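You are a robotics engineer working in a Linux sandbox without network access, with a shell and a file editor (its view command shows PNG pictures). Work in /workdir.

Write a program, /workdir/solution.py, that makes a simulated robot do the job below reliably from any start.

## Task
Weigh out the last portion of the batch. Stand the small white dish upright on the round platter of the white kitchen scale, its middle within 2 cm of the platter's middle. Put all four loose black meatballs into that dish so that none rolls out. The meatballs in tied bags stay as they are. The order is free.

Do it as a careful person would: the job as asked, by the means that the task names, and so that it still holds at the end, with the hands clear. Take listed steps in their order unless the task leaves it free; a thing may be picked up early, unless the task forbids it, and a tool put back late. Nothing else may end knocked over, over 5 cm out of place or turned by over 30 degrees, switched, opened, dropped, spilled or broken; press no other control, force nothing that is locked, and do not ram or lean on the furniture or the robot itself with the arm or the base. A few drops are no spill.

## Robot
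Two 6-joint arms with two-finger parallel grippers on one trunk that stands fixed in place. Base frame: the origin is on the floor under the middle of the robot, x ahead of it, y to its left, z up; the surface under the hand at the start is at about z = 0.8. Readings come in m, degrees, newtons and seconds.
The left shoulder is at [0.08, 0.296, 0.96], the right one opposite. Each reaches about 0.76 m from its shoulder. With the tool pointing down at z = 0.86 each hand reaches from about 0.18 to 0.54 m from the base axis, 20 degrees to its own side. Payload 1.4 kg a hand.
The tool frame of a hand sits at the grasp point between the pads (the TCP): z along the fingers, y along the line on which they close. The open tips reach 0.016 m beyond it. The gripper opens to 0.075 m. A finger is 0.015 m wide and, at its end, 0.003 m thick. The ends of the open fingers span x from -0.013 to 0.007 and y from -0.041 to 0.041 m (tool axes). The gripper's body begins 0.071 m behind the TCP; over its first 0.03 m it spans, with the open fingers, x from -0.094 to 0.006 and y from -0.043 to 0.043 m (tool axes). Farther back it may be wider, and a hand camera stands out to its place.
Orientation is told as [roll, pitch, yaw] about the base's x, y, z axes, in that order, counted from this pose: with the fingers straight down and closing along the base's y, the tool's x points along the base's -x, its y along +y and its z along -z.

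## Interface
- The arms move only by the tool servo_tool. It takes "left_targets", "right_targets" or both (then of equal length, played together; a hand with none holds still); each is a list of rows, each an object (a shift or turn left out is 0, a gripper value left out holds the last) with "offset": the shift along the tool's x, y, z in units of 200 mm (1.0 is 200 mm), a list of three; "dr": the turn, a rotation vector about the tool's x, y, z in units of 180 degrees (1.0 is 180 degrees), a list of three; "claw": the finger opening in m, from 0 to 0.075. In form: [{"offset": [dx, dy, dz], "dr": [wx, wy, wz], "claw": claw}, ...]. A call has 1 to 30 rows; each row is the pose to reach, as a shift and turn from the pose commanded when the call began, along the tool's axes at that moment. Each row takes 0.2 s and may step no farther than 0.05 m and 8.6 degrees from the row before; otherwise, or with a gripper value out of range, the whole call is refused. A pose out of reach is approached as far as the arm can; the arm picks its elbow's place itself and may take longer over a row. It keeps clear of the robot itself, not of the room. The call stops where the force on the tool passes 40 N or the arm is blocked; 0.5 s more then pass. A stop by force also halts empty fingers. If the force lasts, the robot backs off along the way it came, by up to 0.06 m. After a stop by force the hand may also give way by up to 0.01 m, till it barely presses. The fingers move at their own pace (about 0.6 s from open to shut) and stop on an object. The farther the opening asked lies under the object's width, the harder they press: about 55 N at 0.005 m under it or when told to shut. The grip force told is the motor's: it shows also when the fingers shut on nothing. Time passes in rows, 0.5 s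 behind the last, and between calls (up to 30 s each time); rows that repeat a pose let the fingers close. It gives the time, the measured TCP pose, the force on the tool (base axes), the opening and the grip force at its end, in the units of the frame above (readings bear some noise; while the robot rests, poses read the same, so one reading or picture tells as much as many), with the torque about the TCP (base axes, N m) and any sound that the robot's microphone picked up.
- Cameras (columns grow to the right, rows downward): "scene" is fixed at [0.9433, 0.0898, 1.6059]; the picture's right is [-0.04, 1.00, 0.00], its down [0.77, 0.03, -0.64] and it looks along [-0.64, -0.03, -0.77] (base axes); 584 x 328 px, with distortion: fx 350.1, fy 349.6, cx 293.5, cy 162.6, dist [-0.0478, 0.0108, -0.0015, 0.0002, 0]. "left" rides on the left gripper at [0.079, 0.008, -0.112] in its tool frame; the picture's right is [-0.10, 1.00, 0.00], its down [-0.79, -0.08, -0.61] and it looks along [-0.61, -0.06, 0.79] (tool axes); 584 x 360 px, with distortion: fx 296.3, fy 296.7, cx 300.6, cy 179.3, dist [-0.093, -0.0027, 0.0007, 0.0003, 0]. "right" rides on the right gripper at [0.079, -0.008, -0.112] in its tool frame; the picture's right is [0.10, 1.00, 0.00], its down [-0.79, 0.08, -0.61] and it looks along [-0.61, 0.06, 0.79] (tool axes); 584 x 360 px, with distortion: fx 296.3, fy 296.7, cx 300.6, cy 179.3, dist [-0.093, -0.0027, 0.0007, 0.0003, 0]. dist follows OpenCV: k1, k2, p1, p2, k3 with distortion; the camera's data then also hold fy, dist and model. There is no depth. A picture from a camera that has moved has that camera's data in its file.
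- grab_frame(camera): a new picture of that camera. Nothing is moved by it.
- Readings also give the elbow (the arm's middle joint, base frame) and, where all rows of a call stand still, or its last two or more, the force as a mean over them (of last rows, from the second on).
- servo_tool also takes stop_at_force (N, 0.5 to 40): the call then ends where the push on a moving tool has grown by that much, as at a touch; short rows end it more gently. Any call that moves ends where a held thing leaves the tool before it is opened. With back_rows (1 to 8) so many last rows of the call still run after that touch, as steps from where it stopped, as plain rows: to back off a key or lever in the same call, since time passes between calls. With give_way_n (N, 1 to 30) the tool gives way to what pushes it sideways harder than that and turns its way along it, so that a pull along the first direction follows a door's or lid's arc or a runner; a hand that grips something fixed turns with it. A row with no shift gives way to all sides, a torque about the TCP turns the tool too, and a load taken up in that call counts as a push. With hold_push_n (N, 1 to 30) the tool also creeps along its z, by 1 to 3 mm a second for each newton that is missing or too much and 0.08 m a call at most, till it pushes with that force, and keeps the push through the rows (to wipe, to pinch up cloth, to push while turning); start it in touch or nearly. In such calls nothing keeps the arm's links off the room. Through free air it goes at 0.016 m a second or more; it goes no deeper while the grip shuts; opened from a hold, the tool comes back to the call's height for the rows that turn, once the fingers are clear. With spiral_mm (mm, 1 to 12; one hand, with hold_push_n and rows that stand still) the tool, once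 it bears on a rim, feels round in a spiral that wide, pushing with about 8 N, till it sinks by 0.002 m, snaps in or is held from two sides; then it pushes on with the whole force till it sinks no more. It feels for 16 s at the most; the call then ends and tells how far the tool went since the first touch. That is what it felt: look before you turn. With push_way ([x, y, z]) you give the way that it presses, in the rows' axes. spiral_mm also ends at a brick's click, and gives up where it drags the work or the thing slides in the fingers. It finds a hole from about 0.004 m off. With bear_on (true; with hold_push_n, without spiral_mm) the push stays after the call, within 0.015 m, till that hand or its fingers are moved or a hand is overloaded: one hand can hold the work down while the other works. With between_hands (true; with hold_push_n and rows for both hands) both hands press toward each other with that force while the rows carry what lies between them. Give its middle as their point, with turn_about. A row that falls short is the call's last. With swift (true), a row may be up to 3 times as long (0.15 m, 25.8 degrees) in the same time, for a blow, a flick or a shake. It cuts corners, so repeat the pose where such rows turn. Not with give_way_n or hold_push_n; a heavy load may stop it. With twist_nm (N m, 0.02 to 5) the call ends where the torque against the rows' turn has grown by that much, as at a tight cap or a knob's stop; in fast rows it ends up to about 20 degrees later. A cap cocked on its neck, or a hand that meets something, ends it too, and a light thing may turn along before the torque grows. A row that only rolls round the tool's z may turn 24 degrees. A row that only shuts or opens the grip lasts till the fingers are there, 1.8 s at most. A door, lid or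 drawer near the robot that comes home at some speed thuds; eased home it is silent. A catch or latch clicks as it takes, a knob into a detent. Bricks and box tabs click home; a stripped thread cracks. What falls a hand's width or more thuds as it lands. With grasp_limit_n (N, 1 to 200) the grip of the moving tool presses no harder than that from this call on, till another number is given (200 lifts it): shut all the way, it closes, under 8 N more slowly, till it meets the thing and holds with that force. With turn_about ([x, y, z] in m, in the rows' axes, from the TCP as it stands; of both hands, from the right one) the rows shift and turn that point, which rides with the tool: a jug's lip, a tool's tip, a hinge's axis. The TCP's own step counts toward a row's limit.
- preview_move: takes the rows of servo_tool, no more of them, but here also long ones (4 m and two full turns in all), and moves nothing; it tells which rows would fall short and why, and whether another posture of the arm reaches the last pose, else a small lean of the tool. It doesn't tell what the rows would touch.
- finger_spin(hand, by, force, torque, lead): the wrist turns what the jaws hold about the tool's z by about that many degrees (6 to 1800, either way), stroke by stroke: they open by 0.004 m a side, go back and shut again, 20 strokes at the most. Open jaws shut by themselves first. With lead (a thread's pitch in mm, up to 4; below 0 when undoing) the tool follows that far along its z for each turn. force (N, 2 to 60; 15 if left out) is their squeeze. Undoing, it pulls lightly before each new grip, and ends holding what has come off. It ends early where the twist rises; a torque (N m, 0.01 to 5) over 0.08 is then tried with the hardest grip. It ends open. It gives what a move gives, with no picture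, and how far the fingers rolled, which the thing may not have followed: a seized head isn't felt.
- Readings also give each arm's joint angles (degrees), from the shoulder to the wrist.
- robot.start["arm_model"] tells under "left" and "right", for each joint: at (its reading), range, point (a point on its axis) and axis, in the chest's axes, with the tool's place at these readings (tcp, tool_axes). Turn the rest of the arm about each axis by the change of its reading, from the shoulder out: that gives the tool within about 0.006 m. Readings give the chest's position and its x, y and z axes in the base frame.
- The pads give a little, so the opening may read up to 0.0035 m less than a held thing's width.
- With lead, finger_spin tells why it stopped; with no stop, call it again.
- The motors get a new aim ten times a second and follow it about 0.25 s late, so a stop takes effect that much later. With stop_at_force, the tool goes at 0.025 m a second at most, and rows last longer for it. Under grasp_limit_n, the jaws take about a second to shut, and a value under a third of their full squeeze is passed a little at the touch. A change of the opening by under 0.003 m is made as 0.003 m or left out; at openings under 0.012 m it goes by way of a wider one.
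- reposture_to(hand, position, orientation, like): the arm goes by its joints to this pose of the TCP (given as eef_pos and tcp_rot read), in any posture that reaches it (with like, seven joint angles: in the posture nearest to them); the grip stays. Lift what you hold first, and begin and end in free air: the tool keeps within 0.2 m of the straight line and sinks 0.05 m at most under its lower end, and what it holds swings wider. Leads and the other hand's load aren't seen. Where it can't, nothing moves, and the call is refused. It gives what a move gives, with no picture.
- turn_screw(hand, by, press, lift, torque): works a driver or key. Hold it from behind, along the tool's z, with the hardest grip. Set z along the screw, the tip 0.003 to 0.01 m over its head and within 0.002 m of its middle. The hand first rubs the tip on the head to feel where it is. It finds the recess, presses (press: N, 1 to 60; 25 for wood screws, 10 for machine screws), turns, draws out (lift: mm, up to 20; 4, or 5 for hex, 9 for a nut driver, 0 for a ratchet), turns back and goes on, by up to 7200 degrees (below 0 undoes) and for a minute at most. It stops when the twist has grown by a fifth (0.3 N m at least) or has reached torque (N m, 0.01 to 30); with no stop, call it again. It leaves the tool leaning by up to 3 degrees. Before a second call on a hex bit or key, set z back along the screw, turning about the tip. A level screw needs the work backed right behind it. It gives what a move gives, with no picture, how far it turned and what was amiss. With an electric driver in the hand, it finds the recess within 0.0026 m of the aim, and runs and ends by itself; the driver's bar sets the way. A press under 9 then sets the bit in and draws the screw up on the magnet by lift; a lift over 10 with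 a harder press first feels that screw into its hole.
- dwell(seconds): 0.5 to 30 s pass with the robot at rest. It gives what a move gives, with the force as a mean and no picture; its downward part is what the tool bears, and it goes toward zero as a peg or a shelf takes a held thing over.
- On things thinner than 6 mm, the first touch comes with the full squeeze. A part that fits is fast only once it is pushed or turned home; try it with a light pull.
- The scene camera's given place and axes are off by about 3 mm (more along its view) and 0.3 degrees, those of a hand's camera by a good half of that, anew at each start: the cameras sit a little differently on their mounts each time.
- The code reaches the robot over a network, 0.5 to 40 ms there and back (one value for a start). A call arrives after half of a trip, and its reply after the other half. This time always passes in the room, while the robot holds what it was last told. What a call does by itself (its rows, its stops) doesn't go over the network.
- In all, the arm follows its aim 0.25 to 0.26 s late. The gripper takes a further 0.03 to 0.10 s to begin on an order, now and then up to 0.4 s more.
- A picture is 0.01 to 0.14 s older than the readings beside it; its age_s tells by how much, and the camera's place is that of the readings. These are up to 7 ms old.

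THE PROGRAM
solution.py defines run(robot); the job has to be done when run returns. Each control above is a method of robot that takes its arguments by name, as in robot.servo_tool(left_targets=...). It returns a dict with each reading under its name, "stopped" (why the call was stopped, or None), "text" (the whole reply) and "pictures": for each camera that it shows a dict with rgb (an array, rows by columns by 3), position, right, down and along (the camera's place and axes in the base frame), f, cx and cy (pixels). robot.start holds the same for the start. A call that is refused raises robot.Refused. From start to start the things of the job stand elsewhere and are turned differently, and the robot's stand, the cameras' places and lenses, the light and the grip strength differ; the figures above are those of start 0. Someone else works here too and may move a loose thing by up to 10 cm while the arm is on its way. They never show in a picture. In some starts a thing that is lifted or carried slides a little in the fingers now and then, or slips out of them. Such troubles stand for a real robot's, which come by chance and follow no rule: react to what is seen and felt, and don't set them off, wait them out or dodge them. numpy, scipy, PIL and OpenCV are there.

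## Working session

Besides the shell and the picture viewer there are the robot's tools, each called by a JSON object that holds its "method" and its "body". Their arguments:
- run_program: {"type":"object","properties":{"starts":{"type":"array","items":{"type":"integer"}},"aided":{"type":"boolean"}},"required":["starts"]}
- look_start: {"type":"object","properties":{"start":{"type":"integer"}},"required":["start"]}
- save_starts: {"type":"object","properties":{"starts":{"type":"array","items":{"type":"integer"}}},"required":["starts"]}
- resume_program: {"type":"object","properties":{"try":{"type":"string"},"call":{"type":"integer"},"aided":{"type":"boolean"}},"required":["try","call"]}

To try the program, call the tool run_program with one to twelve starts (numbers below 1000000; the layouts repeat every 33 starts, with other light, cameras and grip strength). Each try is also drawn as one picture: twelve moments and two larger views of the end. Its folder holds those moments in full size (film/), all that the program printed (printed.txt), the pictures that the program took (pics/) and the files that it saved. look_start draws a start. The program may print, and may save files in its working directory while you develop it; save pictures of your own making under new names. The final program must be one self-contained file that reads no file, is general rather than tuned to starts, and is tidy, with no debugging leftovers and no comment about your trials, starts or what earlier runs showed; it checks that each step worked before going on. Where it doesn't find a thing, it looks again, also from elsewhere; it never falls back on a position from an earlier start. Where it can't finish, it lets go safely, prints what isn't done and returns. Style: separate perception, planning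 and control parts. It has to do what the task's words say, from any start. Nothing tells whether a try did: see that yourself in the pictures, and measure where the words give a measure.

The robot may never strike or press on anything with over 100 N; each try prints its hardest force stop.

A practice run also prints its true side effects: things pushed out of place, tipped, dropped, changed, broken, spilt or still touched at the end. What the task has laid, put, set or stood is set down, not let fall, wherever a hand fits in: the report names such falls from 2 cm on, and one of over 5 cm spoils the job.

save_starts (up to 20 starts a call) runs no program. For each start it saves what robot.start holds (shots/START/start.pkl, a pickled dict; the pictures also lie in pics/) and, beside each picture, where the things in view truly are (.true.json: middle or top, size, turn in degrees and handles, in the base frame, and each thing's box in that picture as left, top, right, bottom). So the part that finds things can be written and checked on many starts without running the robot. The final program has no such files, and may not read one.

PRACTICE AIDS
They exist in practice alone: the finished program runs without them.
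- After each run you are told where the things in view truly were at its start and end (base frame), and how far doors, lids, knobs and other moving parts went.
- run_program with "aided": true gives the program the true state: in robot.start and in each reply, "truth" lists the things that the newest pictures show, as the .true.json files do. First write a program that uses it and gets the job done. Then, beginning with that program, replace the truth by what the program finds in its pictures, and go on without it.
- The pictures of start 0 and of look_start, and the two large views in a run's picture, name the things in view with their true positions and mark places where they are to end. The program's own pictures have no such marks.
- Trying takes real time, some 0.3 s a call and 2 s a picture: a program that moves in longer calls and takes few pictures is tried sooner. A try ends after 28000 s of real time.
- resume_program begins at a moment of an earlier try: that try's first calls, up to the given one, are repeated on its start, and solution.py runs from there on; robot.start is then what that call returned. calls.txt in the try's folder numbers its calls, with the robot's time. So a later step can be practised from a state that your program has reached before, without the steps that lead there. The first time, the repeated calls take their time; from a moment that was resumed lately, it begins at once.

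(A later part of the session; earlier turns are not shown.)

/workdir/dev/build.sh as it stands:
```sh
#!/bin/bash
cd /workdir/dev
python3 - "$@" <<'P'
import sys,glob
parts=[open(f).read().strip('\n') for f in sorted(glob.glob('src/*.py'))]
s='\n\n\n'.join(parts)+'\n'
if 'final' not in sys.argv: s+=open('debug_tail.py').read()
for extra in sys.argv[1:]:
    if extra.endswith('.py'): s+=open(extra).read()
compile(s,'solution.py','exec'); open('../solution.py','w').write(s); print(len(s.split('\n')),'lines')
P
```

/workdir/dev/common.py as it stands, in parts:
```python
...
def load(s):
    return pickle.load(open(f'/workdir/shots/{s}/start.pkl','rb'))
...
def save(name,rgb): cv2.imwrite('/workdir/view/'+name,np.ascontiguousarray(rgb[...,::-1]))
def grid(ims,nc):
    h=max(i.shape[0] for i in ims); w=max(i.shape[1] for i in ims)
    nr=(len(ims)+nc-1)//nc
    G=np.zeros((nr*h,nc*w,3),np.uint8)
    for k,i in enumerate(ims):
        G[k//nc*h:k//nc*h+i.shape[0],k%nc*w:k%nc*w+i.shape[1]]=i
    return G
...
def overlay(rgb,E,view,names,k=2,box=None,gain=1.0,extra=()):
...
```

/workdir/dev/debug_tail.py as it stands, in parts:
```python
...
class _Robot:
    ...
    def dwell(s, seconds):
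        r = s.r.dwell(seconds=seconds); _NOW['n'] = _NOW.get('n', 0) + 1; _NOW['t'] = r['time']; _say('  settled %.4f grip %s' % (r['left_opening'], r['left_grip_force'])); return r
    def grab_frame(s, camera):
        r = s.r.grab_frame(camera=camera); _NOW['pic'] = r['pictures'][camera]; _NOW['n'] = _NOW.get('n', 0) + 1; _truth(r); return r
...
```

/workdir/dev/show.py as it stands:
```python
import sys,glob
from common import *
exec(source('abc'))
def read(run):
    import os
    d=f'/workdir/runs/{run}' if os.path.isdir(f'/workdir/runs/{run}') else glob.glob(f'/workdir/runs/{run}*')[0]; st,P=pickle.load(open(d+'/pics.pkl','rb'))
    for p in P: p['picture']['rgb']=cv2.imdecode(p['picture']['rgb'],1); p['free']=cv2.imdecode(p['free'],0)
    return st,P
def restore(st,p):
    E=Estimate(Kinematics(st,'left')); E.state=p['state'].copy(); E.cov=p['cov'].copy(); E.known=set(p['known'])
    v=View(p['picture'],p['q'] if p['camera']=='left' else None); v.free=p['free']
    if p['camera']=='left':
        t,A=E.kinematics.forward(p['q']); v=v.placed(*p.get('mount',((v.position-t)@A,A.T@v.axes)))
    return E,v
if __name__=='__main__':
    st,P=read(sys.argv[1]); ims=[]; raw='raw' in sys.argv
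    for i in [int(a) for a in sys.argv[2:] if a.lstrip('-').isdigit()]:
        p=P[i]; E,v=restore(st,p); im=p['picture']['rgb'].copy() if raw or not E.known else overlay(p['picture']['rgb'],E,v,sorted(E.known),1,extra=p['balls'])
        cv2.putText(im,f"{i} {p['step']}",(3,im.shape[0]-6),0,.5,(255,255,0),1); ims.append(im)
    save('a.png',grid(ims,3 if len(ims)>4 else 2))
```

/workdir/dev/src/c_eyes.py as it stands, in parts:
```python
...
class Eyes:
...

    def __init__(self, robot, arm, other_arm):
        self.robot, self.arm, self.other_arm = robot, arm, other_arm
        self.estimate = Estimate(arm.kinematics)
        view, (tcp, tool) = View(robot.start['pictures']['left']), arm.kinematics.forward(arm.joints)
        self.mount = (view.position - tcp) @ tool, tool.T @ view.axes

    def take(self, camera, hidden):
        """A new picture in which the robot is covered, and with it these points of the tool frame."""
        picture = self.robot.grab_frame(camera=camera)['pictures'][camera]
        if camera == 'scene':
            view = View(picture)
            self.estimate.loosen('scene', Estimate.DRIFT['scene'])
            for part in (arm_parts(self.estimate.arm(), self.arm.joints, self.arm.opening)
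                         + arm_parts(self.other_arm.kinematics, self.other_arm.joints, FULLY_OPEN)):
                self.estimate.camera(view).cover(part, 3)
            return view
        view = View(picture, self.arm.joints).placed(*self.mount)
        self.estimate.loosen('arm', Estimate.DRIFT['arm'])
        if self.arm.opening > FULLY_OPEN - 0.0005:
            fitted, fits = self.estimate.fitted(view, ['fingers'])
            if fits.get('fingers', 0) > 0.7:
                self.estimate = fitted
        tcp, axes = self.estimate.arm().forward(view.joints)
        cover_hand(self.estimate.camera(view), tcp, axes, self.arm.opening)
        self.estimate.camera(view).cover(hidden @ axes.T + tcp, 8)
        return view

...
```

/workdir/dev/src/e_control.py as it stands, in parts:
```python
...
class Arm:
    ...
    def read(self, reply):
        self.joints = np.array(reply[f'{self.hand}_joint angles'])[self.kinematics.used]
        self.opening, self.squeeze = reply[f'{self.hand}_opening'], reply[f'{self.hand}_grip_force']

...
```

{"method": "resume_program", "body": {"try": "057_start32", "call": 169, "aided": true}}

```text
start 32: the program ran to its end; ended at 235 s after 9 calls; force stops 0; side effects: meatball was pushed out of place; meatball is still touched; picture: runs/072_start32/film.png
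truly, at the start (base frame, m): dip dish middle [0.344, 0.16, 0.815], turned 142.0 degrees; scale platter middle [0.465, -0.08, 0.834], turned -90.0 degrees; black meatball middle [0.546, 0.17, 0.814], turned -14.0 degrees; black meatball middle [0.575, 0.115, 0.814], turned -173.0 degrees; black meatball middle [0.539, 0.229, 0.814], turned 145.0 degrees; black meatball middle [0.588, 0.226, 0.815], turned -56.0 degrees; light key middle [0.349, -0.136, 0.828], slid to -0.0 (shut 0.0, open 0.001); tare key middle [0.349, -0.114, 0.828], slid to -0.0 (shut 0.0, open 0.001); power key middle [0.349, -0.092, 0.828], slid to -0.0 (shut 0.0, open 0.001); kitchen scale middle [0.43, -0.08, 0.816], turned -90.0 degrees; tied meatball bag middle [0.662, -0.267, 0.839], turned -90.0 degrees; zip bag of flour middle [0.543, -0.53, 0.828], turned -76.0 degrees; zip bag of flour middle [0.551, -0.536, 0.82], turned -83.0 degrees; zip bag of flour middle [0.559, -0.542, 0.812], turned -93.0 degrees; pack of plastic bags middle [0.669, -0.413, 0.811], turned -92.0 degrees; zip bag of flour middle [0.567, -0.546, 0.804], turned -86.0 degrees
truly, at the end (base frame, m): dip dish middle [0.469, -0.083, 0.853], turned 54.0 degrees; scale platter middle [0.465, -0.08, 0.834], turned -90.0 degrees; black meatball middle [0.477, -0.067, 0.86], turned 41.0 degrees; black meatball middle [0.461, -0.103, 0.858], turned 130.0 degrees; black meatball middle [0.484, -0.091, 0.859], turned -61.0 degrees; black meatball middle [0.524, 0.174, 0.903], turned -13.0 degrees; steel tray middle [0.659, 0.18, 0.824], turned -93.0 degrees; kitchen scale middle [0.43, -0.08, 0.816], turned -90.0 degrees; light key middle [0.349, -0.136, 0.828], slid to -0.0 (shut 0.0, open 0.001); power key middle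 [0.349, -0.092, 0.828], slid to -0.0 (shut 0.0, open 0.001); tare key middle [0.349, -0.114, 0.828], slid to -0.0 (shut 0.0, open 0.001); zip bag of flour middle [0.543, -0.53, 0.828], turned -76.0 degrees; zip bag of flour middle [0.551, -0.536, 0.82], turned -83.0 degrees; open plastic bag middle [0.703, -0.13, 0.833]; soy sauce bottle middle [0.874, 0.058, 0.881], turned -65.0 degrees; zip bag of flour middle [0.559, -0.542, 0.812], turned -93.0 degrees
truly, parts that move: light key slides from 0 (shut) to 1 (open) mm: -0 at the start, -0 to -0 on the way, -0 at the end; tare key slides from 0 (shut) to 1 (open) mm: -0 at the start, -0 to -0 on the way, -0 at the end; power key slides from 0 (shut) to 1 (open) mm: -0 at the start, -0 to -0 on the way, -0 at the end
[0.5237, 0.1781, 0.9109] 1.0 [1.1, 0.5, 1.1, 0.8, 0.8, 0.5, 0.7, 0.9]
```

{"method": "resume_program", "body": {"try": "010_start7", "call": 112, "aided": true}}

```text
start 7: the program ran to its end; ended at 184 s after 2 calls; force stops 0; side effects: meatball was pushed out of place; meatball is still touched; meatball is still touched; picture: runs/073_start7/film.png
truly, at the start (base frame, m): dip dish middle [0.35, 0.117, 0.815], turned -142.0 degrees; scale platter middle [0.465, -0.08, 0.834], turned -90.0 degrees; black meatball middle [0.546, 0.17, 0.814], turned -14.0 degrees; black meatball middle [0.575, 0.115, 0.814], turned -173.0 degrees; black meatball middle [0.539, 0.229, 0.814], turned 145.0 degrees; black meatball middle [0.588, 0.226, 0.815], turned -56.0 degrees; power key middle [0.349, -0.092, 0.828], slid to -0.0 (shut 0.0, open 0.001); tare key middle [0.349, -0.114, 0.828], slid to -0.0 (shut 0.0, open 0.001); light key middle [0.349, -0.136, 0.828],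 slid to -0.0 (shut 0.0, open 0.001); kitchen scale middle [0.43, -0.08, 0.816], turned -90.0 degrees; steel tray middle [0.659, 0.18, 0.825], turned -93.0 degrees
truly, at the end (base frame, m): dip dish middle [0.469, -0.081, 0.853], turned -99.0 degrees; scale platter middle [0.465, -0.08, 0.834], turned -90.0 degrees; black meatball middle [0.452, -0.069, 0.858], turned 100.0 degrees; black meatball middle [0.46, -0.095, 0.859], turned 155.0 degrees; black meatball middle [0.486, -0.095, 0.859], turned -78.0 degrees; black meatball middle [0.477, -0.066, 0.859], turned -115.0 degrees; kitchen scale middle [0.43, -0.08, 0.816], turned -90.0 degrees; power key middle [0.349, -0.092, 0.828], slid to -0.0 (shut 0.0, open 0.001); tare key middle [0.349, -0.114, 0.828], slid to -0.0 (shut 0.0, open 0.001); light key middle [0.349, -0.136, 0.828], slid to -0.0 (shut 0.0, open 0.001); open plastic bag middle [0.703, -0.13, 0.833]; tied meatball bag middle [0.662, -0.267, 0.839], turned -90.0 degrees; steel tray middle [0.659, 0.18, 0.824], turned -93.0 degrees; zip bag of flour middle [0.543, -0.53, 0.828], turned -76.0 degrees; tied meatball bag middle [0.734, -0.266, 0.835], turned -93.0 degrees; zip bag of flour middle [0.551, -0.536, 0.82], turned -83.0 degrees
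truly, parts that move: power key slides from 0 (shut) to 1 (open) mm: -0 at the start, -0 to -0 on the way, -0 at the end; tare key slides from 0 (shut) to 1 (open) mm: -0 at the start, -0 to -0 on the way, -0 at the end; light key slides from 0 (shut) to 1 (open) mm: -0 at the start, -0 to -0 on the way, -0 at the end
```

```bash
cd /workdir && cat > solution.py <<'E'
def run(robot):
    t = robot.start['time']
    if t > 200:
        r = robot.servo_tool(left_targets=[{'claw': robot.start['left_opening'] - 0.00255}], grasp_limit_n=200)
        print(r['left_opening'], r['left_grip_force'])
        r = robot.servo_tool(left_targets=[{'offset': [0.05 * k / 8, 0, -0.25 * k / 8]} for k in range(1, 9)])
        print(r['left_eef_pos'], r['left_grip_force'], [robot.dwell(seconds=0.5)['left_grip_force'] for _ in range(4)])
    else:
        r = robot.servo_tool(left_targets=[{'offset': [0, 0, -0.05 * k / 3]} for k in range(1, 4)])
        print(r['left_eef_pos'], robot.start['left_eef_pos'])
        r = robot.servo_tool(left_targets=[{'claw': 0.029}])
        robot.dwell(seconds=1.0)
E
```

```text
(no output)
```

{"method": "resume_program", "body": {"try": "057_start32", "call": 169, "aided": true}}

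```text
start 32: the program ran to its end; ended at 232 s after 6 calls; force stops 0; side effects: meatball was pushed out of place; meatball is still touched; picture: runs/074_start32/film.png
truly, at the start (base frame, m): dip dish middle [0.344, 0.16, 0.815], turned 142.0 degrees; scale platter middle [0.465, -0.08, 0.834], turned -90.0 degrees; black meatball middle [0.546, 0.17, 0.814], turned -14.0 degrees; black meatball middle [0.575, 0.115, 0.814], turned -173.0 degrees; black meatball middle [0.539, 0.229, 0.814], turned 145.0 degrees; black meatball middle [0.588, 0.226, 0.815], turned -56.0 degrees; light key middle [0.349, -0.136, 0.828], slid to -0.0 (shut 0.0, open 0.001); tare key middle [0.349, -0.114, 0.828], slid to -0.0 (shut 0.0, open 0.001); power key middle [0.349, -0.092, 0.828], slid to -0.0 (shut 0.0, open 0.001); kitchen scale middle [0.43, -0.08, 0.816], turned -90.0 degrees; tied meatball bag middle [0.662, -0.267, 0.839], turned -90.0 degrees; zip bag of flour middle [0.543, -0.53, 0.828], turned -76.0 degrees; zip bag of flour middle [0.551, -0.536, 0.82], turned -83.0 degrees; zip bag of flour middle [0.559, -0.542, 0.812], turned -93.0 degrees; pack of plastic bags middle [0.669, -0.413, 0.811], turned -92.0 degrees; zip bag of flour middle [0.567, -0.546, 0.804], turned -86.0 degrees
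truly, at the end (base frame, m): dip dish middle [0.469, -0.083, 0.853], turned 54.0 degrees; scale platter middle [0.465, -0.08, 0.834], turned -90.0 degrees; black meatball middle [0.477, -0.067, 0.86], turned 41.0 degrees; black meatball middle [0.461, -0.103, 0.858], turned 130.0 degrees; black meatball middle [0.484, -0.091, 0.859], turned -61.0 degrees; black meatball middle [0.523, 0.175, 0.898], turned -13.0 degrees; steel tray middle [0.659, 0.18, 0.824], turned -93.0 degrees; kitchen scale middle [0.43, -0.08, 0.816], turned -90.0 degrees; power key middle [0.349, -0.092, 0.828], slid to -0.0 (shut 0.0, open 0.001); light key middle [0.349, -0.136, 0.828], slid to -0.0 (shut 0.0, open 0.001); tare key middle [0.349, -0.114, 0.828], slid to -0.0 (shut 0.0, open 0.001); zip bag of flour middle [0.543, -0.53, 0.828], turned -76.0 degrees; zip bag of flour middle [0.551, -0.536, 0.82], turned -83.0 degrees; open plastic bag middle [0.703, -0.13, 0.833]; zip bag of flour middle [0.559, -0.542, 0.812], turned -93.0 degrees; soy sauce bottle middle [0.874, 0.058, 0.881], turned -65.0 degrees
truly, parts that move: light key slides from 0 (shut) to 1 (open) mm: -0 at the start, -0 to -0 on the way, -0 at the end; tare key slides from 0 (shut) to 1 (open) mm: -0 at the start, -0 to -0 on the way, -0 at the end; power key slides from 0 (shut) to 1 (open) mm: -0 at the start, -0 to -0 on the way, -0 at the end
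0.0216 2.9
[0.5218, 0.1785, 0.9066] 2.8 [3.1, 2.7, 3.4, 2.6]
```

{"method": "resume_program", "body": {"try": "010_start7", "call": 112, "aided": true}}

```text
start 7: the program ran to its end; ended at 185 s after 3 calls; force stops 0; side effects: meatball was pushed out of place; picture: runs/075_start7/film.png
truly, at the start (base frame, m): dip dish middle [0.35, 0.117, 0.815], turned -142.0 degrees; scale platter middle [0.465, -0.08, 0.834], turned -90.0 degrees; black meatball middle [0.546, 0.17, 0.814], turned -14.0 degrees; black meatball middle [0.575, 0.115, 0.814], turned -173.0 degrees; black meatball middle [0.539, 0.229, 0.814], turned 145.0 degrees; black meatball middle [0.588, 0.226, 0.815], turned -56.0 degrees; power key middle [0.349, -0.092, 0.828], slid to -0.0 (shut 0.0, open 0.001); tare key middle [0.349, -0.114, 0.828], slid to -0.0 (shut 0.0, open 0.001); light key middle [0.349, -0.136, 0.828], slid to -0.0 (shut 0.0, open 0.001); kitchen scale middle [0.43, -0.08, 0.816], turned -90.0 degrees; steel tray middle [0.659, 0.18, 0.825], turned -93.0 degrees
truly, at the end (base frame, m): dip dish middle [0.465, -0.083, 0.853], turned -95.0 degrees; scale platter middle [0.465, -0.08, 0.834], turned -90.0 degrees; black meatball middle [0.447, -0.071, 0.86], turned 97.0 degrees; black meatball middle [0.457, -0.095, 0.859], turned 156.0 degrees; black meatball middle [0.483, -0.095, 0.859], turned -75.0 degrees; black meatball middle [0.473, -0.067, 0.859], turned -111.0 degrees; kitchen scale middle [0.43, -0.08, 0.816], turned -90.0 degrees; power key middle [0.349, -0.092, 0.828], slid to -0.0 (shut 0.0, open 0.001); tare key middle [0.349, -0.114, 0.828], slid to -0.0 (shut 0.0, open 0.001); light key middle [0.349, -0.136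, 0.828], slid to -0.0 (shut 0.0, open 0.001); open plastic bag middle [0.703, -0.13, 0.833]; tied meatball bag middle [0.662, -0.267, 0.839], turned -90.0 degrees; steel tray middle [0.659, 0.18, 0.824], turned -93.0 degrees; zip bag of flour middle [0.543, -0.53, 0.828], turned -76.0 degrees; tied meatball bag middle [0.734, -0.266, 0.835], turned -93.0 degrees; zip bag of flour middle [0.551, -0.536, 0.82], turned -83.0 degrees
truly, parts that move: power key slides from 0 (shut) to 1 (open) mm: -0 at the start, -0 to -0 on the way, -0 at the end; tare key slides from 0 (shut) to 1 (open) mm: -0 at the start, -0 to -0 on the way, -0 at the end; light key slides from 0 (shut) to 1 (open) mm: -0 at the start, -0 to -0 on the way, -0 at the end
[0.4429, -0.0708, 0.8809] [0.447, -0.0756, 0.8839]
```

```bash
cd /workdir && cat > solution.py <<'E'
import numpy as np
from scipy.spatial.transform import Rotation
def run(robot):
    R = Rotation.from_euler('xyz', robot.start['left_tcp_rot'], degrees=True).as_matrix() @ np.diag([-1., 1, -1])
    d = np.array([0.009, -0.009, 0.003]) @ R / 0.2
    r = robot.servo_tool(left_targets=[{'offset': (d * k / 4).tolist()} for k in range(1, 5)])
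    print(r['left_eef_pos'], robot.start['left_eef_pos'])
    r = robot.servo_tool(left_targets=[{'claw': 0.029}])
    robot.dwell(seconds=1.0)
E
```

```text
(no output)
```

{"method": "resume_program", "body": {"try": "010_start7", "call": 109, "aided": true}}

```text
start 7: the program ran to its end; ended at 183 s after 3 calls; force stops 0; side effects: none; picture: runs/076_start7/film.png
truly, at the start (base frame, m): dip dish middle [0.35, 0.117, 0.815], turned -142.0 degrees; scale platter middle [0.465, -0.08, 0.834], turned -90.0 degrees; black meatball middle [0.546, 0.17, 0.814], turned -14.0 degrees; black meatball middle [0.575, 0.115, 0.814], turned -173.0 degrees; black meatball middle [0.539, 0.229, 0.814], turned 145.0 degrees; black meatball middle [0.588, 0.226, 0.815], turned -56.0 degrees; power key middle [0.349, -0.092, 0.828], slid to -0.0 (shut 0.0, open 0.001); tare key middle [0.349, -0.114, 0.828], slid to -0.0 (shut 0.0, open 0.001); light key middle [0.349, -0.136, 0.828], slid to -0.0 (shut 0.0, open 0.001); kitchen scale middle [0.43, -0.08, 0.816], turned -90.0 degrees; steel tray middle [0.659, 0.18, 0.825], turned -93.0 degrees
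truly, at the end (base frame, m): dip dish middle [0.465, -0.083, 0.853], turned -94.0 degrees; scale platter middle [0.465, -0.08, 0.834], turned -90.0 degrees; black meatball middle [0.471, -0.065, 0.859], turned -113.0 degrees; black meatball middle [0.457, -0.101, 0.86], turned 155.0 degrees; black meatball middle [0.444, -0.078, 0.859], turned 104.0 degrees; black meatball middle [0.483, -0.094, 0.859], turned -72.0 degrees; kitchen scale middle [0.43, -0.08, 0.816], turned -90.0 degrees; power key middle [0.349, -0.092, 0.828], slid to -0.0 (shut 0.0, open 0.001); tare key middle [0.349, -0.114, 0.828], slid to -0.0 (shut 0.0, open 0.001); light key middle [0.349, -0.136, 0.828], slid to -0.0 (shut 0.0, open 0.001); open plastic bag middle [0.703, -0.13, 0.833]; tied meatball bag middle [0.662, -0.267, 0.839], turned -90.0 degrees; steel tray middle [0.659, 0.18, 0.824], turned -93.0 degrees; zip bag of flour middle [0.543, -0.53, 0.828], turned -76.0 degrees; tied meatball bag middle [0.734, -0.266, 0.835], turned -93.0 degrees; zip bag of flour middle [0.551, -0.536, 0.82], turned -83.0 degrees
truly, parts that move: power key slides from 0 (shut) to 1 (open) mm: -0 at the start, -0 to -0 on the way, -0 at the end; tare key slides from 0 (shut) to 1 (open) mm: -0 at the start, -0 to -0 on the way, -0 at the end; light key slides from 0 (shut) to 1 (open) mm: -0 at the start, -0 to -0 on the way, -0 at the end
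[0.4478, -0.0762, 0.9036] [0.4361, -0.0646, 0.8985]
```

```bash
cd /workdir && cat > solution.py <<'E'
def run(robot):
    r = robot.servo_tool(left_targets=[{'claw': robot.start['left_opening'] - 0.00255}], grasp_limit_n=200)
    print(r['left_opening'], r['left_grip_force'])
    r = robot.servo_tool(left_targets=[{'offset': [0.1 * k / 12, 0, -0.5 * k / 12]} for k in range(1, 13)])
    print(r['left_eef_pos'], r['left_grip_force'], [robot.dwell(seconds=0.5)['left_grip_force'] for _ in range(4)])
E
```

```text
(no output)
```

{"method": "resume_program", "body": {"try": "057_start32", "call": 168, "aided": true}}

```text
start 32: the program ran to its end; ended at 231 s after 6 calls; force stops 0; side effects: meatball was pushed out of place; meatball is still touched; picture: runs/077_start32/film.png
truly, at the start (base frame, m): dip dish middle [0.344, 0.16, 0.815], turned 142.0 degrees; scale platter middle [0.465, -0.08, 0.834], turned -90.0 degrees; black meatball middle [0.546, 0.17, 0.814], turned -14.0 degrees; black meatball middle [0.575, 0.115, 0.814], turned -173.0 degrees; black meatball middle [0.539, 0.229, 0.814], turned 145.0 degrees; black meatball middle [0.588, 0.226, 0.815], turned -56.0 degrees; light key middle [0.349, -0.136, 0.828], slid to -0.0 (shut 0.0, open 0.001); tare key middle [0.349, -0.114, 0.828], slid to -0.0 (shut 0.0, open 0.001); power key middle [0.349, -0.092, 0.828], slid to -0.0 (shut 0.0, open 0.001); kitchen scale middle [0.43, -0.08, 0.816], turned -90.0 degrees; tied meatball bag middle [0.662, -0.267, 0.839], turned -90.0 degrees; zip bag of flour middle [0.543, -0.53, 0.828], turned -76.0 degrees; zip bag of flour middle [0.551, -0.536, 0.82], turned -83.0 degrees; zip bag of flour middle [0.559, -0.542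, 0.812], turned -93.0 degrees; pack of plastic bags middle [0.669, -0.413, 0.811], turned -92.0 degrees; zip bag of flour middle [0.567, -0.546, 0.804], turned -86.0 degrees
truly, at the end (base frame, m): dip dish middle [0.469, -0.083, 0.853], turned 54.0 degrees; scale platter middle [0.465, -0.08, 0.834], turned -90.0 degrees; black meatball middle [0.477, -0.067, 0.86], turned 41.0 degrees; black meatball middle [0.461, -0.103, 0.858], turned 130.0 degrees; black meatball middle [0.484, -0.091, 0.859], turned -61.0 degrees; black meatball middle [0.509, 0.179, 0.899], turned -13.0 degrees; steel tray middle [0.659, 0.18, 0.824], turned -93.0 degrees; kitchen scale middle [0.43, -0.08, 0.816], turned -90.0 degrees; power key middle [0.349, -0.092, 0.828], slid to -0.0 (shut 0.0, open 0.001); light key middle [0.349, -0.136, 0.828], slid to -0.0 (shut 0.0, open 0.001); tare key middle [0.349, -0.114, 0.828], slid to -0.0 (shut 0.0, open 0.001); zip bag of flour middle [0.543, -0.53, 0.828], turned -76.0 degrees; zip bag of flour middle [0.551, -0.536, 0.82], turned -83.0 degrees; zip bag of flour middle [0.559, -0.542, 0.812], turned -93.0 degrees; open plastic bag middle [0.703, -0.13, 0.833]; zip bag of flour middle [0.567, -0.546, 0.804], turned -86.0 degrees
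truly, parts that move: light key slides from 0 (shut) to 1 (open) mm: -0 at the start, -0 to -0 on the way, -0 at the end; tare key slides from 0 (shut) to 1 (open) mm: -0 at the start, -0 to -0 on the way, -0 at the end; power key slides from 0 (shut) to 1 (open) mm: -0 at the start, -0 to -0 on the way, -0 at the end
0.0216 2.9
[0.506, 0.1834, 0.9056] 3.3 [2.8, 3.4, 2.6, 2.8]
```

```bash
cd /workdir && cat > solution.py <<'E'
def run(robot):
    r = robot.servo_tool(left_targets=[{'claw': 0.034}], grasp_limit_n=200)
    p = r['left_eef_pos']
    r = robot.servo_tool(left_targets=[{'offset': [-0.01 * k / 3, 0, 0.03 * k / 3]} for k in range(1, 4)])
    print(p, r['left_eef_pos'])
    for k in range(4):
        r = robot.servo_tool(left_targets=[{'claw': r['left_opening'] - 0.00255}], grasp_limit_n=200)
        print(r['left_opening'], r['left_grip_force'])
        if r['left_grip_force'] > 1.2: break
    r = robot.servo_tool(left_targets=[{'offset': [0.1 * k / 12, 0, -0.5 * k / 12]} for k in range(1, 13)])
    print(r['left_eef_pos'], r['left_grip_force'], [robot.dwell(seconds=0.5)['left_grip_force'] for _ in range(4)])
    robot.grab_frame(camera='left')
E
```

```text
(no output)
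```

{"method": "resume_program", "body": {"try": "057_start32", "call": 168, "aided": true}}

```text
start 32: the program ran to its end; ended at 236 s after 12 calls; force stops 0; side effects: meatball was pushed out of place; meatball is still touched; picture: runs/078_start32/film.png
truly, at the start (base frame, m): dip dish middle [0.344, 0.16, 0.815], turned 142.0 degrees; scale platter middle [0.465, -0.08, 0.834], turned -90.0 degrees; black meatball middle [0.546, 0.17, 0.814], turned -14.0 degrees; black meatball middle [0.575, 0.115, 0.814], turned -173.0 degrees; black meatball middle [0.539, 0.229, 0.814], turned 145.0 degrees; black meatball middle [0.588, 0.226, 0.815], turned -56.0 degrees; light key middle [0.349, -0.136, 0.828], slid to -0.0 (shut 0.0, open 0.001); tare key middle [0.349, -0.114, 0.828], slid to -0.0 (shut 0.0, open 0.001); power key middle [0.349, -0.092, 0.828], slid to -0.0 (shut 0.0, open 0.001); kitchen scale middle [0.43, -0.08, 0.816], turned -90.0 degrees; tied meatball bag middle [0.662, -0.267, 0.839], turned -90.0 degrees; zip bag of flour middle [0.543, -0.53, 0.828], turned -76.0 degrees; zip bag of flour middle [0.551, -0.536, 0.82], turned -83.0 degrees; zip bag of flour middle [0.559, -0.542, 0.812], turned -93.0 degrees; pack of plastic bags middle [0.669, -0.413, 0.811], turned -92.0 degrees; zip bag of flour middle [0.567, -0.546, 0.804], turned -86.0 degrees
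truly, at the end (base frame, m): dip dish middle [0.469, -0.083, 0.853], turned 54.0 degrees; scale platter middle [0.465, -0.08, 0.834], turned -90.0 degrees; black meatball middle [0.477, -0.067, 0.86], turned 41.0 degrees; black meatball middle [0.461, -0.103, 0.858], turned 130.0 degrees; black meatball middle [0.484, -0.091, 0.859], turned -61.0 degrees; black meatball middle [0.512, 0.178, 0.898], turned -14.0 degrees; steel tray middle [0.659, 0.18, 0.824], turned -93.0 degrees; kitchen scale middle [0.43, -0.08, 0.816], turned -90.0 degrees; power key middle [0.349, -0.092, 0.828], slid to -0.0 (shut 0.0, open 0.001); light key middle [0.349, -0.136, 0.828], slid to -0.0 (shut 0.0, open 0.001); tare key middle [0.349, -0.114, 0.828], slid to -0.0 (shut 0.0, open 0.001); zip bag of flour middle [0.543, -0.53, 0.828], turned -76.0 degrees; zip bag of flour middle [0.551, -0.536, 0.82], turned -83.0 degrees; open plastic bag middle [0.703, -0.13, 0.833]; zip bag of flour middle [0.559, -0.542, 0.812], turned -93.0 degrees; soy sauce bottle middle [0.874, 0.058, 0.881], turned -65.0 degrees
truly, parts that move: light key slides from 0 (shut) to 1 (open) mm: -0 at the start, -0 to -0 on the way, -0 at the end; tare key slides from 0 (shut) to 1 (open) mm: -0 at the start, -0 to -0 on the way, -0 at the end; power key slides from 0 (shut) to 1 (open) mm: -0 at the start, -0 to -0 on the way, -0 at the end
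[0.5438, 0.1726, 0.821] [0.5452, 0.1713, 0.8159]
0.0312 0.0
0.0281 0.0
0.0252 0.3
0.0216 3.1
[0.5117, 0.1824, 0.8999] 2.7 [2.8, 3.0, 2.4, 2.3]
```

```bash
cd /workdir/dev && cat > x_res.py <<'E'

_init = Job.__init__
def _init2(self, robot):
    _init(self, robot); self.delivered = 3
Job.__init__ = _init2
Job.park_other_arm = lambda self: None
E
python3 - <<'E'
p='/workdir/dev/src/c_eyes.py'; s=open(p).read()
print(s[s.index('    def __init__(self, robot, arm'):s.index('    def take(')])
E
sed -n 144,149p ../runs/057_start32/calls.txt; ./build.sh x_res.py
```

```text
    def __init__(self, robot, arm, other_arm):
        self.robot, self.arm, self.other_arm = robot, arm, other_arm
        self.estimate = Estimate(arm.kinematics)
        view, (tcp, tool) = View(robot.start['pictures']['left']), arm.kinematics.forward(arm.joints)
        self.mount = (view.position - tcp) @ tool, tool.T @ view.axes


144 197.5 s servo_tool
145 200.5 s servo_tool
146 201.6 s servo_tool
147 201.7 s grab_frame
148 201.7 s grab_frame
149 203.5 s servo_tool
1459 lines
```

```bash
cd /workdir/dev && cat > mkres.py <<'E'
"""mkres.py RUN DELIVERED : write x_res.py, a hook that lets the program take over in a resumed try"""
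import pickle,sys,json,numpy as np
st,_=pickle.load(open(f'/workdir/runs/{sys.argv[1]}/pics.pkl','rb'))
keep={k:st[k] for k in ('arm_model','chest axes','chest position')}
open('x_res.py','w').write(f'''
_init = Job.__init__
def _init2(self, robot):
    robot.start = dict({json.dumps(keep,default=lambda a:np.asarray(a).tolist())}, **{{k: v for k, v in robot.r.start.items() if k not in ('arm_model', 'pictures')}})
    robot.start['pictures'] = robot.grab_frame('left')['pictures']
    _init(self, robot); self.delivered = {sys.argv[2]}
Job.__init__ = _init2
Job.park_other_arm = lambda self: None
''')
E
python3 mkres.py 057_start32 3 && ./build.sh x_res.py
```

```text
1461 lines
```

{"method": "resume_program", "body": {"try": "057_start32", "call": 146, "aided": true}}

```text
start 32: the program crashed; ended at 202 s after 0 calls; force stops 0; side effects: none; picture: runs/079_start32/film.png
truly, at the start (base frame, m): dip dish middle [0.344, 0.16, 0.815], turned 142.0 degrees; scale platter middle [0.465, -0.08, 0.834], turned -90.0 degrees; black meatball middle [0.546, 0.17, 0.814], turned -14.0 degrees; black meatball middle [0.575, 0.115, 0.814], turned -173.0 degrees; black meatball middle [0.539, 0.229, 0.814], turned 145.0 degrees; black meatball middle [0.588, 0.226, 0.815], turned -56.0 degrees; light key middle [0.349, -0.136, 0.828], slid to -0.0 (shut 0.0, open 0.001); tare key middle [0.349, -0.114, 0.828], slid to -0.0 (shut 0.0, open 0.001); power key middle [0.349, -0.092, 0.828], slid to -0.0 (shut 0.0, open 0.001); kitchen scale middle [0.43, -0.08, 0.816], turned -90.0 degrees; tied meatball bag middle [0.662, -0.267, 0.839], turned -90.0 degrees; zip bag of flour middle [0.543, -0.53, 0.828], turned -76.0 degrees; zip bag of flour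 middle [0.551, -0.536, 0.82], turned -83.0 degrees; zip bag of flour middle [0.559, -0.542, 0.812], turned -93.0 degrees; pack of plastic bags middle [0.669, -0.413, 0.811], turned -92.0 degrees; zip bag of flour middle [0.567, -0.546, 0.804], turned -86.0 degrees
truly, at the end (base frame, m): dip dish middle [0.469, -0.083, 0.853], turned 54.0 degrees; scale platter middle [0.465, -0.08, 0.834], turned -90.0 degrees; black meatball middle [0.477, -0.067, 0.86], turned 41.0 degrees; black meatball middle [0.461, -0.103, 0.858], turned 130.0 degrees; black meatball middle [0.484, -0.091, 0.859], turned -61.0 degrees; black meatball middle [0.546, 0.17, 0.814], turned -14.0 degrees; light key middle [0.349, -0.136, 0.828], slid to -0.0 (shut 0.0, open 0.001); power key middle [0.349, -0.092, 0.828], slid to -0.0 (shut 0.0, open 0.001); kitchen scale middle [0.43, -0.08, 0.816], turned -90.0 degrees; tare key middle [0.349, -0.114, 0.828], slid to -0.0 (shut 0.0, open 0.001); zip bag of flour middle [0.543, -0.53, 0.828], turned -76.0 degrees; zip bag of flour middle [0.551, -0.536, 0.82], turned -83.0 degrees; steel tray middle [0.659, 0.18, 0.824], turned -93.0 degrees; zip bag of flour middle [0.559, -0.542, 0.812], turned -93.0 degrees; pack of plastic bags middle [0.669, -0.413, 0.811], turned -92.0 degrees
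truly, parts that move: light key slides from 0 (shut) to 1 (open) mm: -0 at the start, -0 to -0 on the way, -0 at the end; tare key slides from 0 (shut) to 1 (open) mm: -0 at the start, -0 to -0 on the way, -0 at the end; power key slides from 0 (shut) to 1 (open) mm: -0 at the start, -0 to -0 on the way, -0 at the end
ile "solution.py", line 1445, in run
    _run(_Robot(robot))
    ~~~~^^^^^^^^^^^^^^^
  File "solution.py", line 1366, in run
    Job(robot).run()
    ~~~^^^^^^^
  File "solution.py", line 1456, in _init2
    robot.start = dict({"arm_model": {"left": {"at": [5.49, 0.04, 0.0, 95.46, 85.18, 90.29, 5.49], "range": [[-148.0, 173.0], [-88.0, 118.0], [0.0, 0.0], [2.0, 175.0], [-88.0, 88.0], [2.0, 178.0], [-118.0, 118.0]], "point": [[0.06, 0.3, -0.0409], [0.0799, 0.2981, 0.0], [0.0799, 0.2981, 0.0], [0.0801, 0.298, 0.264], [0.3286, 0.2741, 0.3003], [0.367, 0.2705, 0.2258], [0.3273, 0.2745, 0.191]], "axis": [[0.0, 0.0, -1.0], [0.0957, 0.9954, 0.0], [0.0, 0.0, 0.0], [0.0957, 0.9954, 0.0], [0.0957, 0.9954, 0.0], [0.9953, -0.0957, -0.0119], [0.0113, -0.0062, 0.9999]], "slides": [false, false, false, false, false, false, false], "tcp": [0.2818, 0.2753, 0.0605], "tool_axes": [[-0.9999, 0.0, 0.0113], [0.0001, 1.0, 0.0062], [-0.0113, 0.0062, -0.9999]]}, "right": {"at": [0.25, 26.7, 0.0, 93.43, 59.86, 89.72, -0.19], "range": [[-148.0, 173.0], [-88.0, 118.0], [0.0, 0.0], [2.0, 175.0], [-88.0, 88.0], [2.0, 178.0], [-118.0, 118.0]], "point": [[0.06, -0.3, -0.0409], [0.08, -0.2999, 0.0], [0.08, -0.2999, 0.0], [0.1986, -0.2994, 0.2359], [0.4406, -0.2983, 0.1648], [0.4802, -0.2982, 0.0908], [0.4407, -0.2982, 0.0555]], "axis": [[0.0, 0.0, 1.0], [-0.0043, 1.0, 0.0], [0.0, 0.0, 0.0], [-0.0043, 1.0, 0.0], [-0.0043, 1.0, 0.0], [-1.0, -0.0043, -0.0004], [0.0004, 0.0048, -1.0]], "slides":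 [false, false, false, false, false, false, false], "tcp": [0.3967, -0.2979, -0.0755], "tool_axes": [[-1.0, -0.0077, -0.0004], [-0.0077, 1.0, 0.0048], [0.0004, 0.0048, -1.0]]}}, "chest axes": [[1.0, 0.0, 0.0], [0.0, 1.0, 0.0], [0.0, 0.0, 1.0]], "chest position": [-0.0001, -0.0001, 0.9601]}, **{k: v for k, v in robot.r.start.items() if k not in ('arm_model', 'pictures')})
                                                                                                                                                                                                                                                                                                                                                                                                                                                                                                                                                                                              ^^^^^
NameError: name 'false' is not defined. Did you mean: 'False'?
```

```bash
cd /workdir/dev && sed -i "s/{json.dumps(keep,default=lambda a:np.asarray(a).tolist())}/{keep!r}/" mkres.py && python3 mkres.py 057_start32 3 && ./build.sh x_res.py && grep -c "false\|array(" x_res.py
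```

```text
1461 lines
0
```

{"method": "resume_program", "body": {"try": "057_start32", "call": 146, "aided": true}}

```text
start 32: the program ran to its end; ended at 260 s after 50 calls; force stops 0; side effects: meatball was pushed out of place; picture: runs/080_start32/film.png
truly, at the start (base frame, m): dip dish middle [0.344, 0.16, 0.815], turned 142.0 degrees; scale platter middle [0.465, -0.08, 0.834], turned -90.0 degrees; black meatball middle [0.546, 0.17, 0.814], turned -14.0 degrees; black meatball middle [0.575, 0.115, 0.814], turned -173.0 degrees; black meatball middle [0.539, 0.229, 0.814], turned 145.0 degrees; black meatball middle [0.588, 0.226, 0.815], turned -56.0 degrees; light key middle [0.349, -0.136, 0.828], slid to -0.0 (shut 0.0, open 0.001); tare key middle [0.349, -0.114, 0.828], slid to -0.0 (shut 0.0, open 0.001); power key middle [0.349, -0.092, 0.828], slid to -0.0 (shut 0.0, open 0.001); kitchen scale middle [0.43, -0.08, 0.816], turned -90.0 degrees; tied meatball bag middle [0.662, -0.267, 0.839], turned -90.0 degrees; zip bag of flour middle [0.543, -0.53, 0.828], turned -76.0 degrees; zip bag of flour middle [0.551, -0.536, 0.82], turned -83.0 degrees; zip bag of flour middle [0.559, -0.542, 0.812], turned -93.0 degrees; pack of plastic bags middle [0.669, -0.413, 0.811], turned -92.0 degrees; zip bag of flour middle [0.567, -0.546, 0.804], turned -86.0 degrees
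truly, at the end (base frame, m): dip dish middle [0.469, -0.083, 0.853], turned 54.0 degrees; scale platter middle [0.465, -0.08, 0.834], turned -90.0 degrees; black meatball middle [0.48, -0.066, 0.86], turned 43.0 degrees; black meatball middle [0.462, -0.103, 0.858], turned 136.0 degrees; black meatball middle [0.485, -0.091, 0.859], turned -61.0 degrees; black meatball middle [0.453, -0.076, 0.86], turned -20.0 degrees; power key middle [0.349, -0.092, 0.828], slid to -0.0 (shut 0.0, open 0.001); light key middle [0.349, -0.136, 0.828], slid to -0.0 (shut 0.0, open 0.001); kitchen scale middle [0.43, -0.08, 0.816], turned -90.0 degrees; tare key middle [0.349, -0.114, 0.828], slid to -0.0 (shut 0.0, open 0.001); zip bag of flour middle [0.543, -0.53, 0.828], turned -76.0 degrees; zip bag of flour middle [0.551, -0.536, 0.82], turned -83.0 degrees; zip bag of flour middle [0.559, -0.542, 0.812], turned -93.0 degrees; steel tray middle [0.659, 0.18, 0.824], turned -93.0 degrees; zip bag of flour middle [0.567, -0.546, 0.804], turned -86.0 degrees; pack of plastic bags middle [0.669, -0.413, 0.811], turned -92.0 degrees
truly, parts that move: light key slides from 0 (shut) to 1 (open) mm: -0 at the start, -0 to -0 on the way, -0 at the end; tare key slides from 0 (shut) to 1 (open) mm: -0 at the start, -0 to -0 on the way, -0 at the end; power key slides from 0 (shut) to 1 (open) mm: -0 at the start, -0 to -0 on the way, -0 at the end
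Done: the dish stands on the platter with all the meatballs.
```

```bash
cd /workdir/dev && python3 - <<'E'
from show import *
st,P=read('057_start32')
ims=[]
for i in (20,21,31,33):
    p=P[i]; E,v=restore(st,p)
    im=overlay(p['picture']['rgb'],E,v,sorted(E.known),1,gain=1.2,extra=[np.array(b['centre']) for b in p['truth']['black meatball']])
    cv2.putText(im,f'#{i}',(3,14),0,.5,(255,255,0),1); ims.append(im)
save('a.png',grid(ims,2))
E
```

```text
(no output)
```

View /workdir/view/a.png

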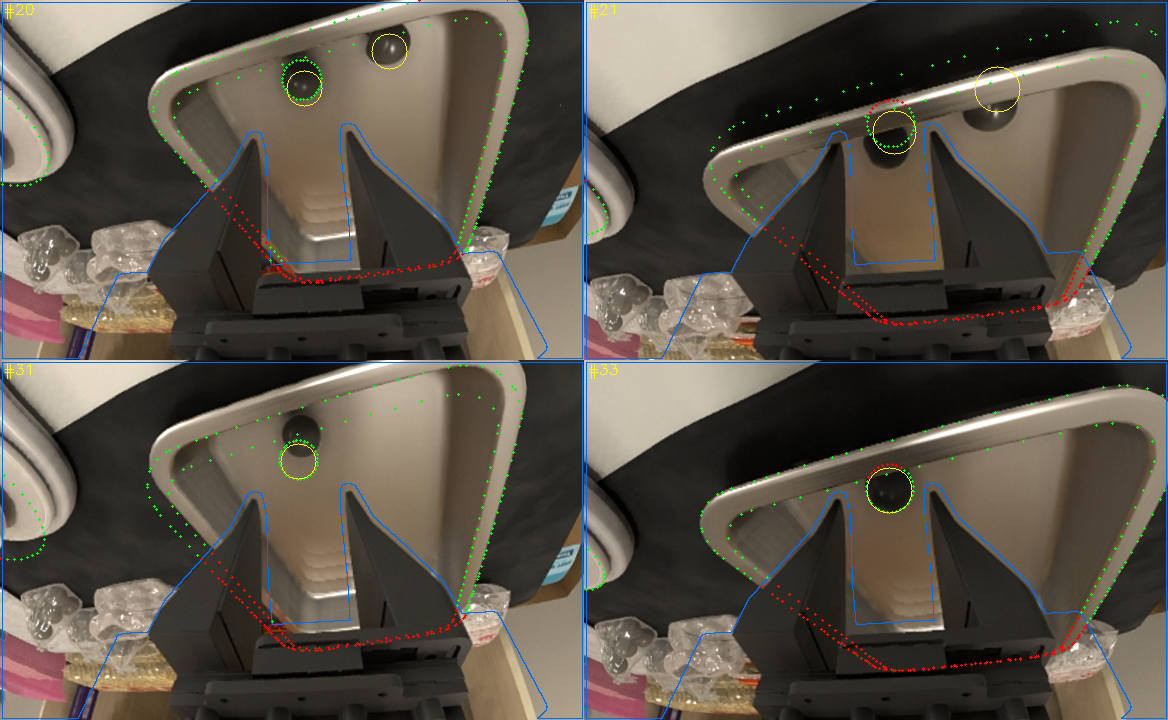

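```bash
cd /workdir/dev && sed -n '94,112p' ../runs/057_start32/calls.txt | awk '{printf "%s:%s%s ", $1,$2,substr($4,1,1)}'; python3 mkres.py 057_start32 2 && ./build.sh x_res.py
```

```text
94:131.8s 95:134.1s 96:137.9s 97:139.0s 98:139.1g 99:139.1g 100:140.8s 101:143.3s 102:143.3g 103:144.7s 104:146.6s 105:146.7g 106:147.1g 107:149.3s 108:151.9s 109:152.8s 110:152.8g 111:152.9g 112:154.7s 1461 lines
```

{"method": "resume_program", "body": {"try": "057_start32", "call": 97, "aided": true}}

```text
start 32: the program ran to its end; ended at 260 s after 97 calls; force stops 0; side effects: none; picture: runs/081_start32/film.png
truly, at the start (base frame, m): dip dish middle [0.344, 0.16, 0.815], turned 142.0 degrees; scale platter middle [0.465, -0.08, 0.834], turned -90.0 degrees; black meatball middle [0.546, 0.17, 0.814], turned -14.0 degrees; black meatball middle [0.575, 0.115, 0.814], turned -173.0 degrees; black meatball middle [0.539, 0.229, 0.814], turned 145.0 degrees; black meatball middle [0.588, 0.226, 0.815], turned -56.0 degrees; light key middle [0.349, -0.136, 0.828], slid to -0.0 (shut 0.0, open 0.001); tare key middle [0.349, -0.114, 0.828], slid to -0.0 (shut 0.0, open 0.001); power key middle [0.349, -0.092, 0.828], slid to -0.0 (shut 0.0, open 0.001); kitchen scale middle [0.43, -0.08, 0.816], turned -90.0 degrees; tied meatball bag middle [0.662, -0.267, 0.839], turned -90.0 degrees; zip bag of flour middle [0.543, -0.53, 0.828], turned -76.0 degrees; zip bag of flour middle [0.551, -0.536, 0.82], turned -83.0 degrees; zip bag of flour middle [0.559, -0.542, 0.812], turned -93.0 degrees; pack of plastic bags middle [0.669, -0.413, 0.811], turned -92.0 degrees; zip bag of flour middle [0.567, -0.546, 0.804], turned -86.0 degrees
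truly, at the end (base frame, m): dip dish middle [0.468, -0.083, 0.853], turned 53.0 degrees; scale platter middle [0.465, -0.08, 0.834], turned -90.0 degrees; black meatball middle [0.475, -0.065, 0.859], turned -97.0 degrees; black meatball middle [0.46, -0.103, 0.858], turned 129.0 degrees; black meatball middle [0.451, -0.076, 0.86], turned 115.0 degrees; black meatball middle [0.483, -0.091, 0.859], turned -62.0 degrees; power key middle [0.349, -0.092, 0.828], slid to -0.0 (shut 0.0, open 0.001); light key middle [0.349, -0.136, 0.828], slid to -0.0 (shut 0.0, open 0.001); kitchen scale middle [0.43, -0.08, 0.816], turned -90.0 degrees; tare key middle [0.349, -0.114, 0.828], slid to -0.0 (shut 0.0, open 0.001); zip bag of flour middle [0.543, -0.53, 0.828], turned -76.0 degrees; zip bag of flour middle [0.551, -0.536, 0.82], turned -83.0 degrees; zip bag of flour middle [0.559, -0.542, 0.812], turned -93.0 degrees; steel tray middle [0.659, 0.18, 0.824], turned -93.0 degrees; zip bag of flour middle [0.567, -0.546, 0.804], turned -86.0 degrees; pack of plastic bags middle [0.669, -0.413, 0.811], turned -92.0 degrees
truly, parts that move: light key slides from 0 (shut) to 1 (open) mm: -0 at the start, -0 to -0 on the way, -0 at the end; tare key slides from 0 (shut) to 1 (open) mm: -0 at the start, -0 to -0 on the way, -0 at the end; power key slides from 0 (shut) to 1 (open) mm: -0 at the start, -0 to -0 on the way, -0 at the end
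Done: the dish stands on the platter with all the meatballs.
```

{"method": "resume_program", "body": {"try": "057_start32", "call": 109, "aided": true}}

```text
start 32: the program ran to its end; ended at 292 s after 110 calls; force stops 0; side effects: none; picture: runs/082_start32/film.png
truly, at the start (base frame, m): dip dish middle [0.344, 0.16, 0.815], turned 142.0 degrees; scale platter middle [0.465, -0.08, 0.834], turned -90.0 degrees; black meatball middle [0.546, 0.17, 0.814], turned -14.0 degrees; black meatball middle [0.575, 0.115, 0.814], turned -173.0 degrees; black meatball middle [0.539, 0.229, 0.814], turned 145.0 degrees; black meatball middle [0.588, 0.226, 0.815], turned -56.0 degrees; light key middle [0.349, -0.136, 0.828], slid to -0.0 (shut 0.0, open 0.001); tare key middle [0.349, -0.114, 0.828], slid to -0.0 (shut 0.0, open 0.001); power key middle [0.349, -0.092, 0.828], slid to -0.0 (shut 0.0, open 0.001); kitchen scale middle [0.43, -0.08, 0.816], turned -90.0 degrees; tied meatball bag middle [0.662, -0.267, 0.839], turned -90.0 degrees; zip bag of flour middle [0.543, -0.53, 0.828], turned -76.0 degrees; zip bag of flour middle [0.551, -0.536, 0.82], turned -83.0 degrees; zip bag of flour middle [0.559, -0.542, 0.812], turned -93.0 degrees; pack of plastic bags middle [0.669, -0.413, 0.811], turned -92.0 degrees; zip bag of flour middle [0.567, -0.546, 0.804], turned -86.0 degrees
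truly, at the end (base frame, m): dip dish middle [0.469, -0.082, 0.853], turned 54.0 degrees; scale platter middle [0.465, -0.08, 0.834], turned -90.0 degrees; black meatball middle [0.452, -0.076, 0.86], turned -24.0 degrees; black meatball middle [0.461, -0.102, 0.858], turned 130.0 degrees; black meatball middle [0.481, -0.066, 0.859], turned -163.0 degrees; black meatball middle [0.484, -0.09, 0.859], turned -60.0 degrees; power key middle [0.349, -0.092, 0.828], slid to -0.0 (shut 0.0, open 0.001); kitchen scale middle [0.43, -0.08, 0.816], turned -90.0 degrees; light key middle [0.349, -0.136, 0.828], slid to -0.0 (shut 0.0, open 0.001); tare key middle [0.349, -0.114, 0.828], slid to -0.0 (shut 0.0, open 0.001); zip bag of flour middle [0.543, -0.53, 0.828], turned -76.0 degrees; zip bag of flour middle [0.551, -0.536, 0.82], turned -83.0 degrees; zip bag of flour middle [0.559, -0.542, 0.812], turned -93.0 degrees; steel tray middle [0.659, 0.18, 0.824], turned -93.0 degrees; zip bag of flour middle [0.567, -0.546, 0.804], turned -86.0 degrees; pack of plastic bags middle [0.669, -0.413, 0.811], turned -92.0 degrees
truly, parts that move: light key slides from 0 (shut) to 1 (open) mm: -0 at the start, -0 to -0 on the way, -0 at the end; tare key slides from 0 (shut) to 1 (open) mm: -0 at the start, -0 to -0 on the way, -0 at the end; power key slides from 0 (shut) to 1 (open) mm: -0 at the start, -0 to -0 on the way, -0 at the end
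Done: the dish stands on the platter with all the meatballs.
```

```bash
cd /workdir && sed -n 172,201p runs/057_start32/dbg.txt | grep "claw\|settled" | cut -c1-60 | tr '\n' ';'; cat > solution.py <<'E'
def run(robot):
    def show():
        r = robot.grab_frame(camera='left'); robot.grab_frame(camera='scene')
        print([(t['centre'], t['yaw'], t['tilt']) for t in r['truth'] if t['name'] in ('black meatball', 'dip dish')])
    show()
    r = robot.servo_tool(left_targets=[{'claw': 0.0306}], grasp_limit_n=200)
    print(r['left_opening'], r['stopped'], r['text'][-200:] if 'truth' not in r['text'] else '')
    show()
E
```

```text
 164.1   claw 0.034 -> 0.0341 grip 0.1; 165.3   claw 0.032 -> 0.0309 grip 0.0; 166.0   claw 0.028 -> 0.0281 grip 0.1; 167.0   claw 0.032 -> 0.0320 grip 0.1; 168.2   claw 0.029 -> 0.0291 grip 0.1; 169.4   claw 0.027 -> 0.0260 grip 0.1; 170.2   claw 0.030 -> 0.0299 grip 0.1; 171.4   claw 0.027 -> 0.0270 grip 0.1; 172.6   claw 0.024 -> 0.0242 grip 0.4; 173.6   settled 0.0242 grip 0.3; 174.7   settled 0.0242 grip 0.0; 175.4   claw 0.028 -> 0.0281 grip 0.0; 176.6   claw 0.026 -> 0.0252 grip 0.5; 177.6   claw 0.023 -> 0.0216 grip 3.0; 178.6   settled 0.0216 grip 2.2; 179.6   settled 0.0216 grip 3.1; 195.2   claw 0.031 -> 0.0307 grip 0.1;
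```

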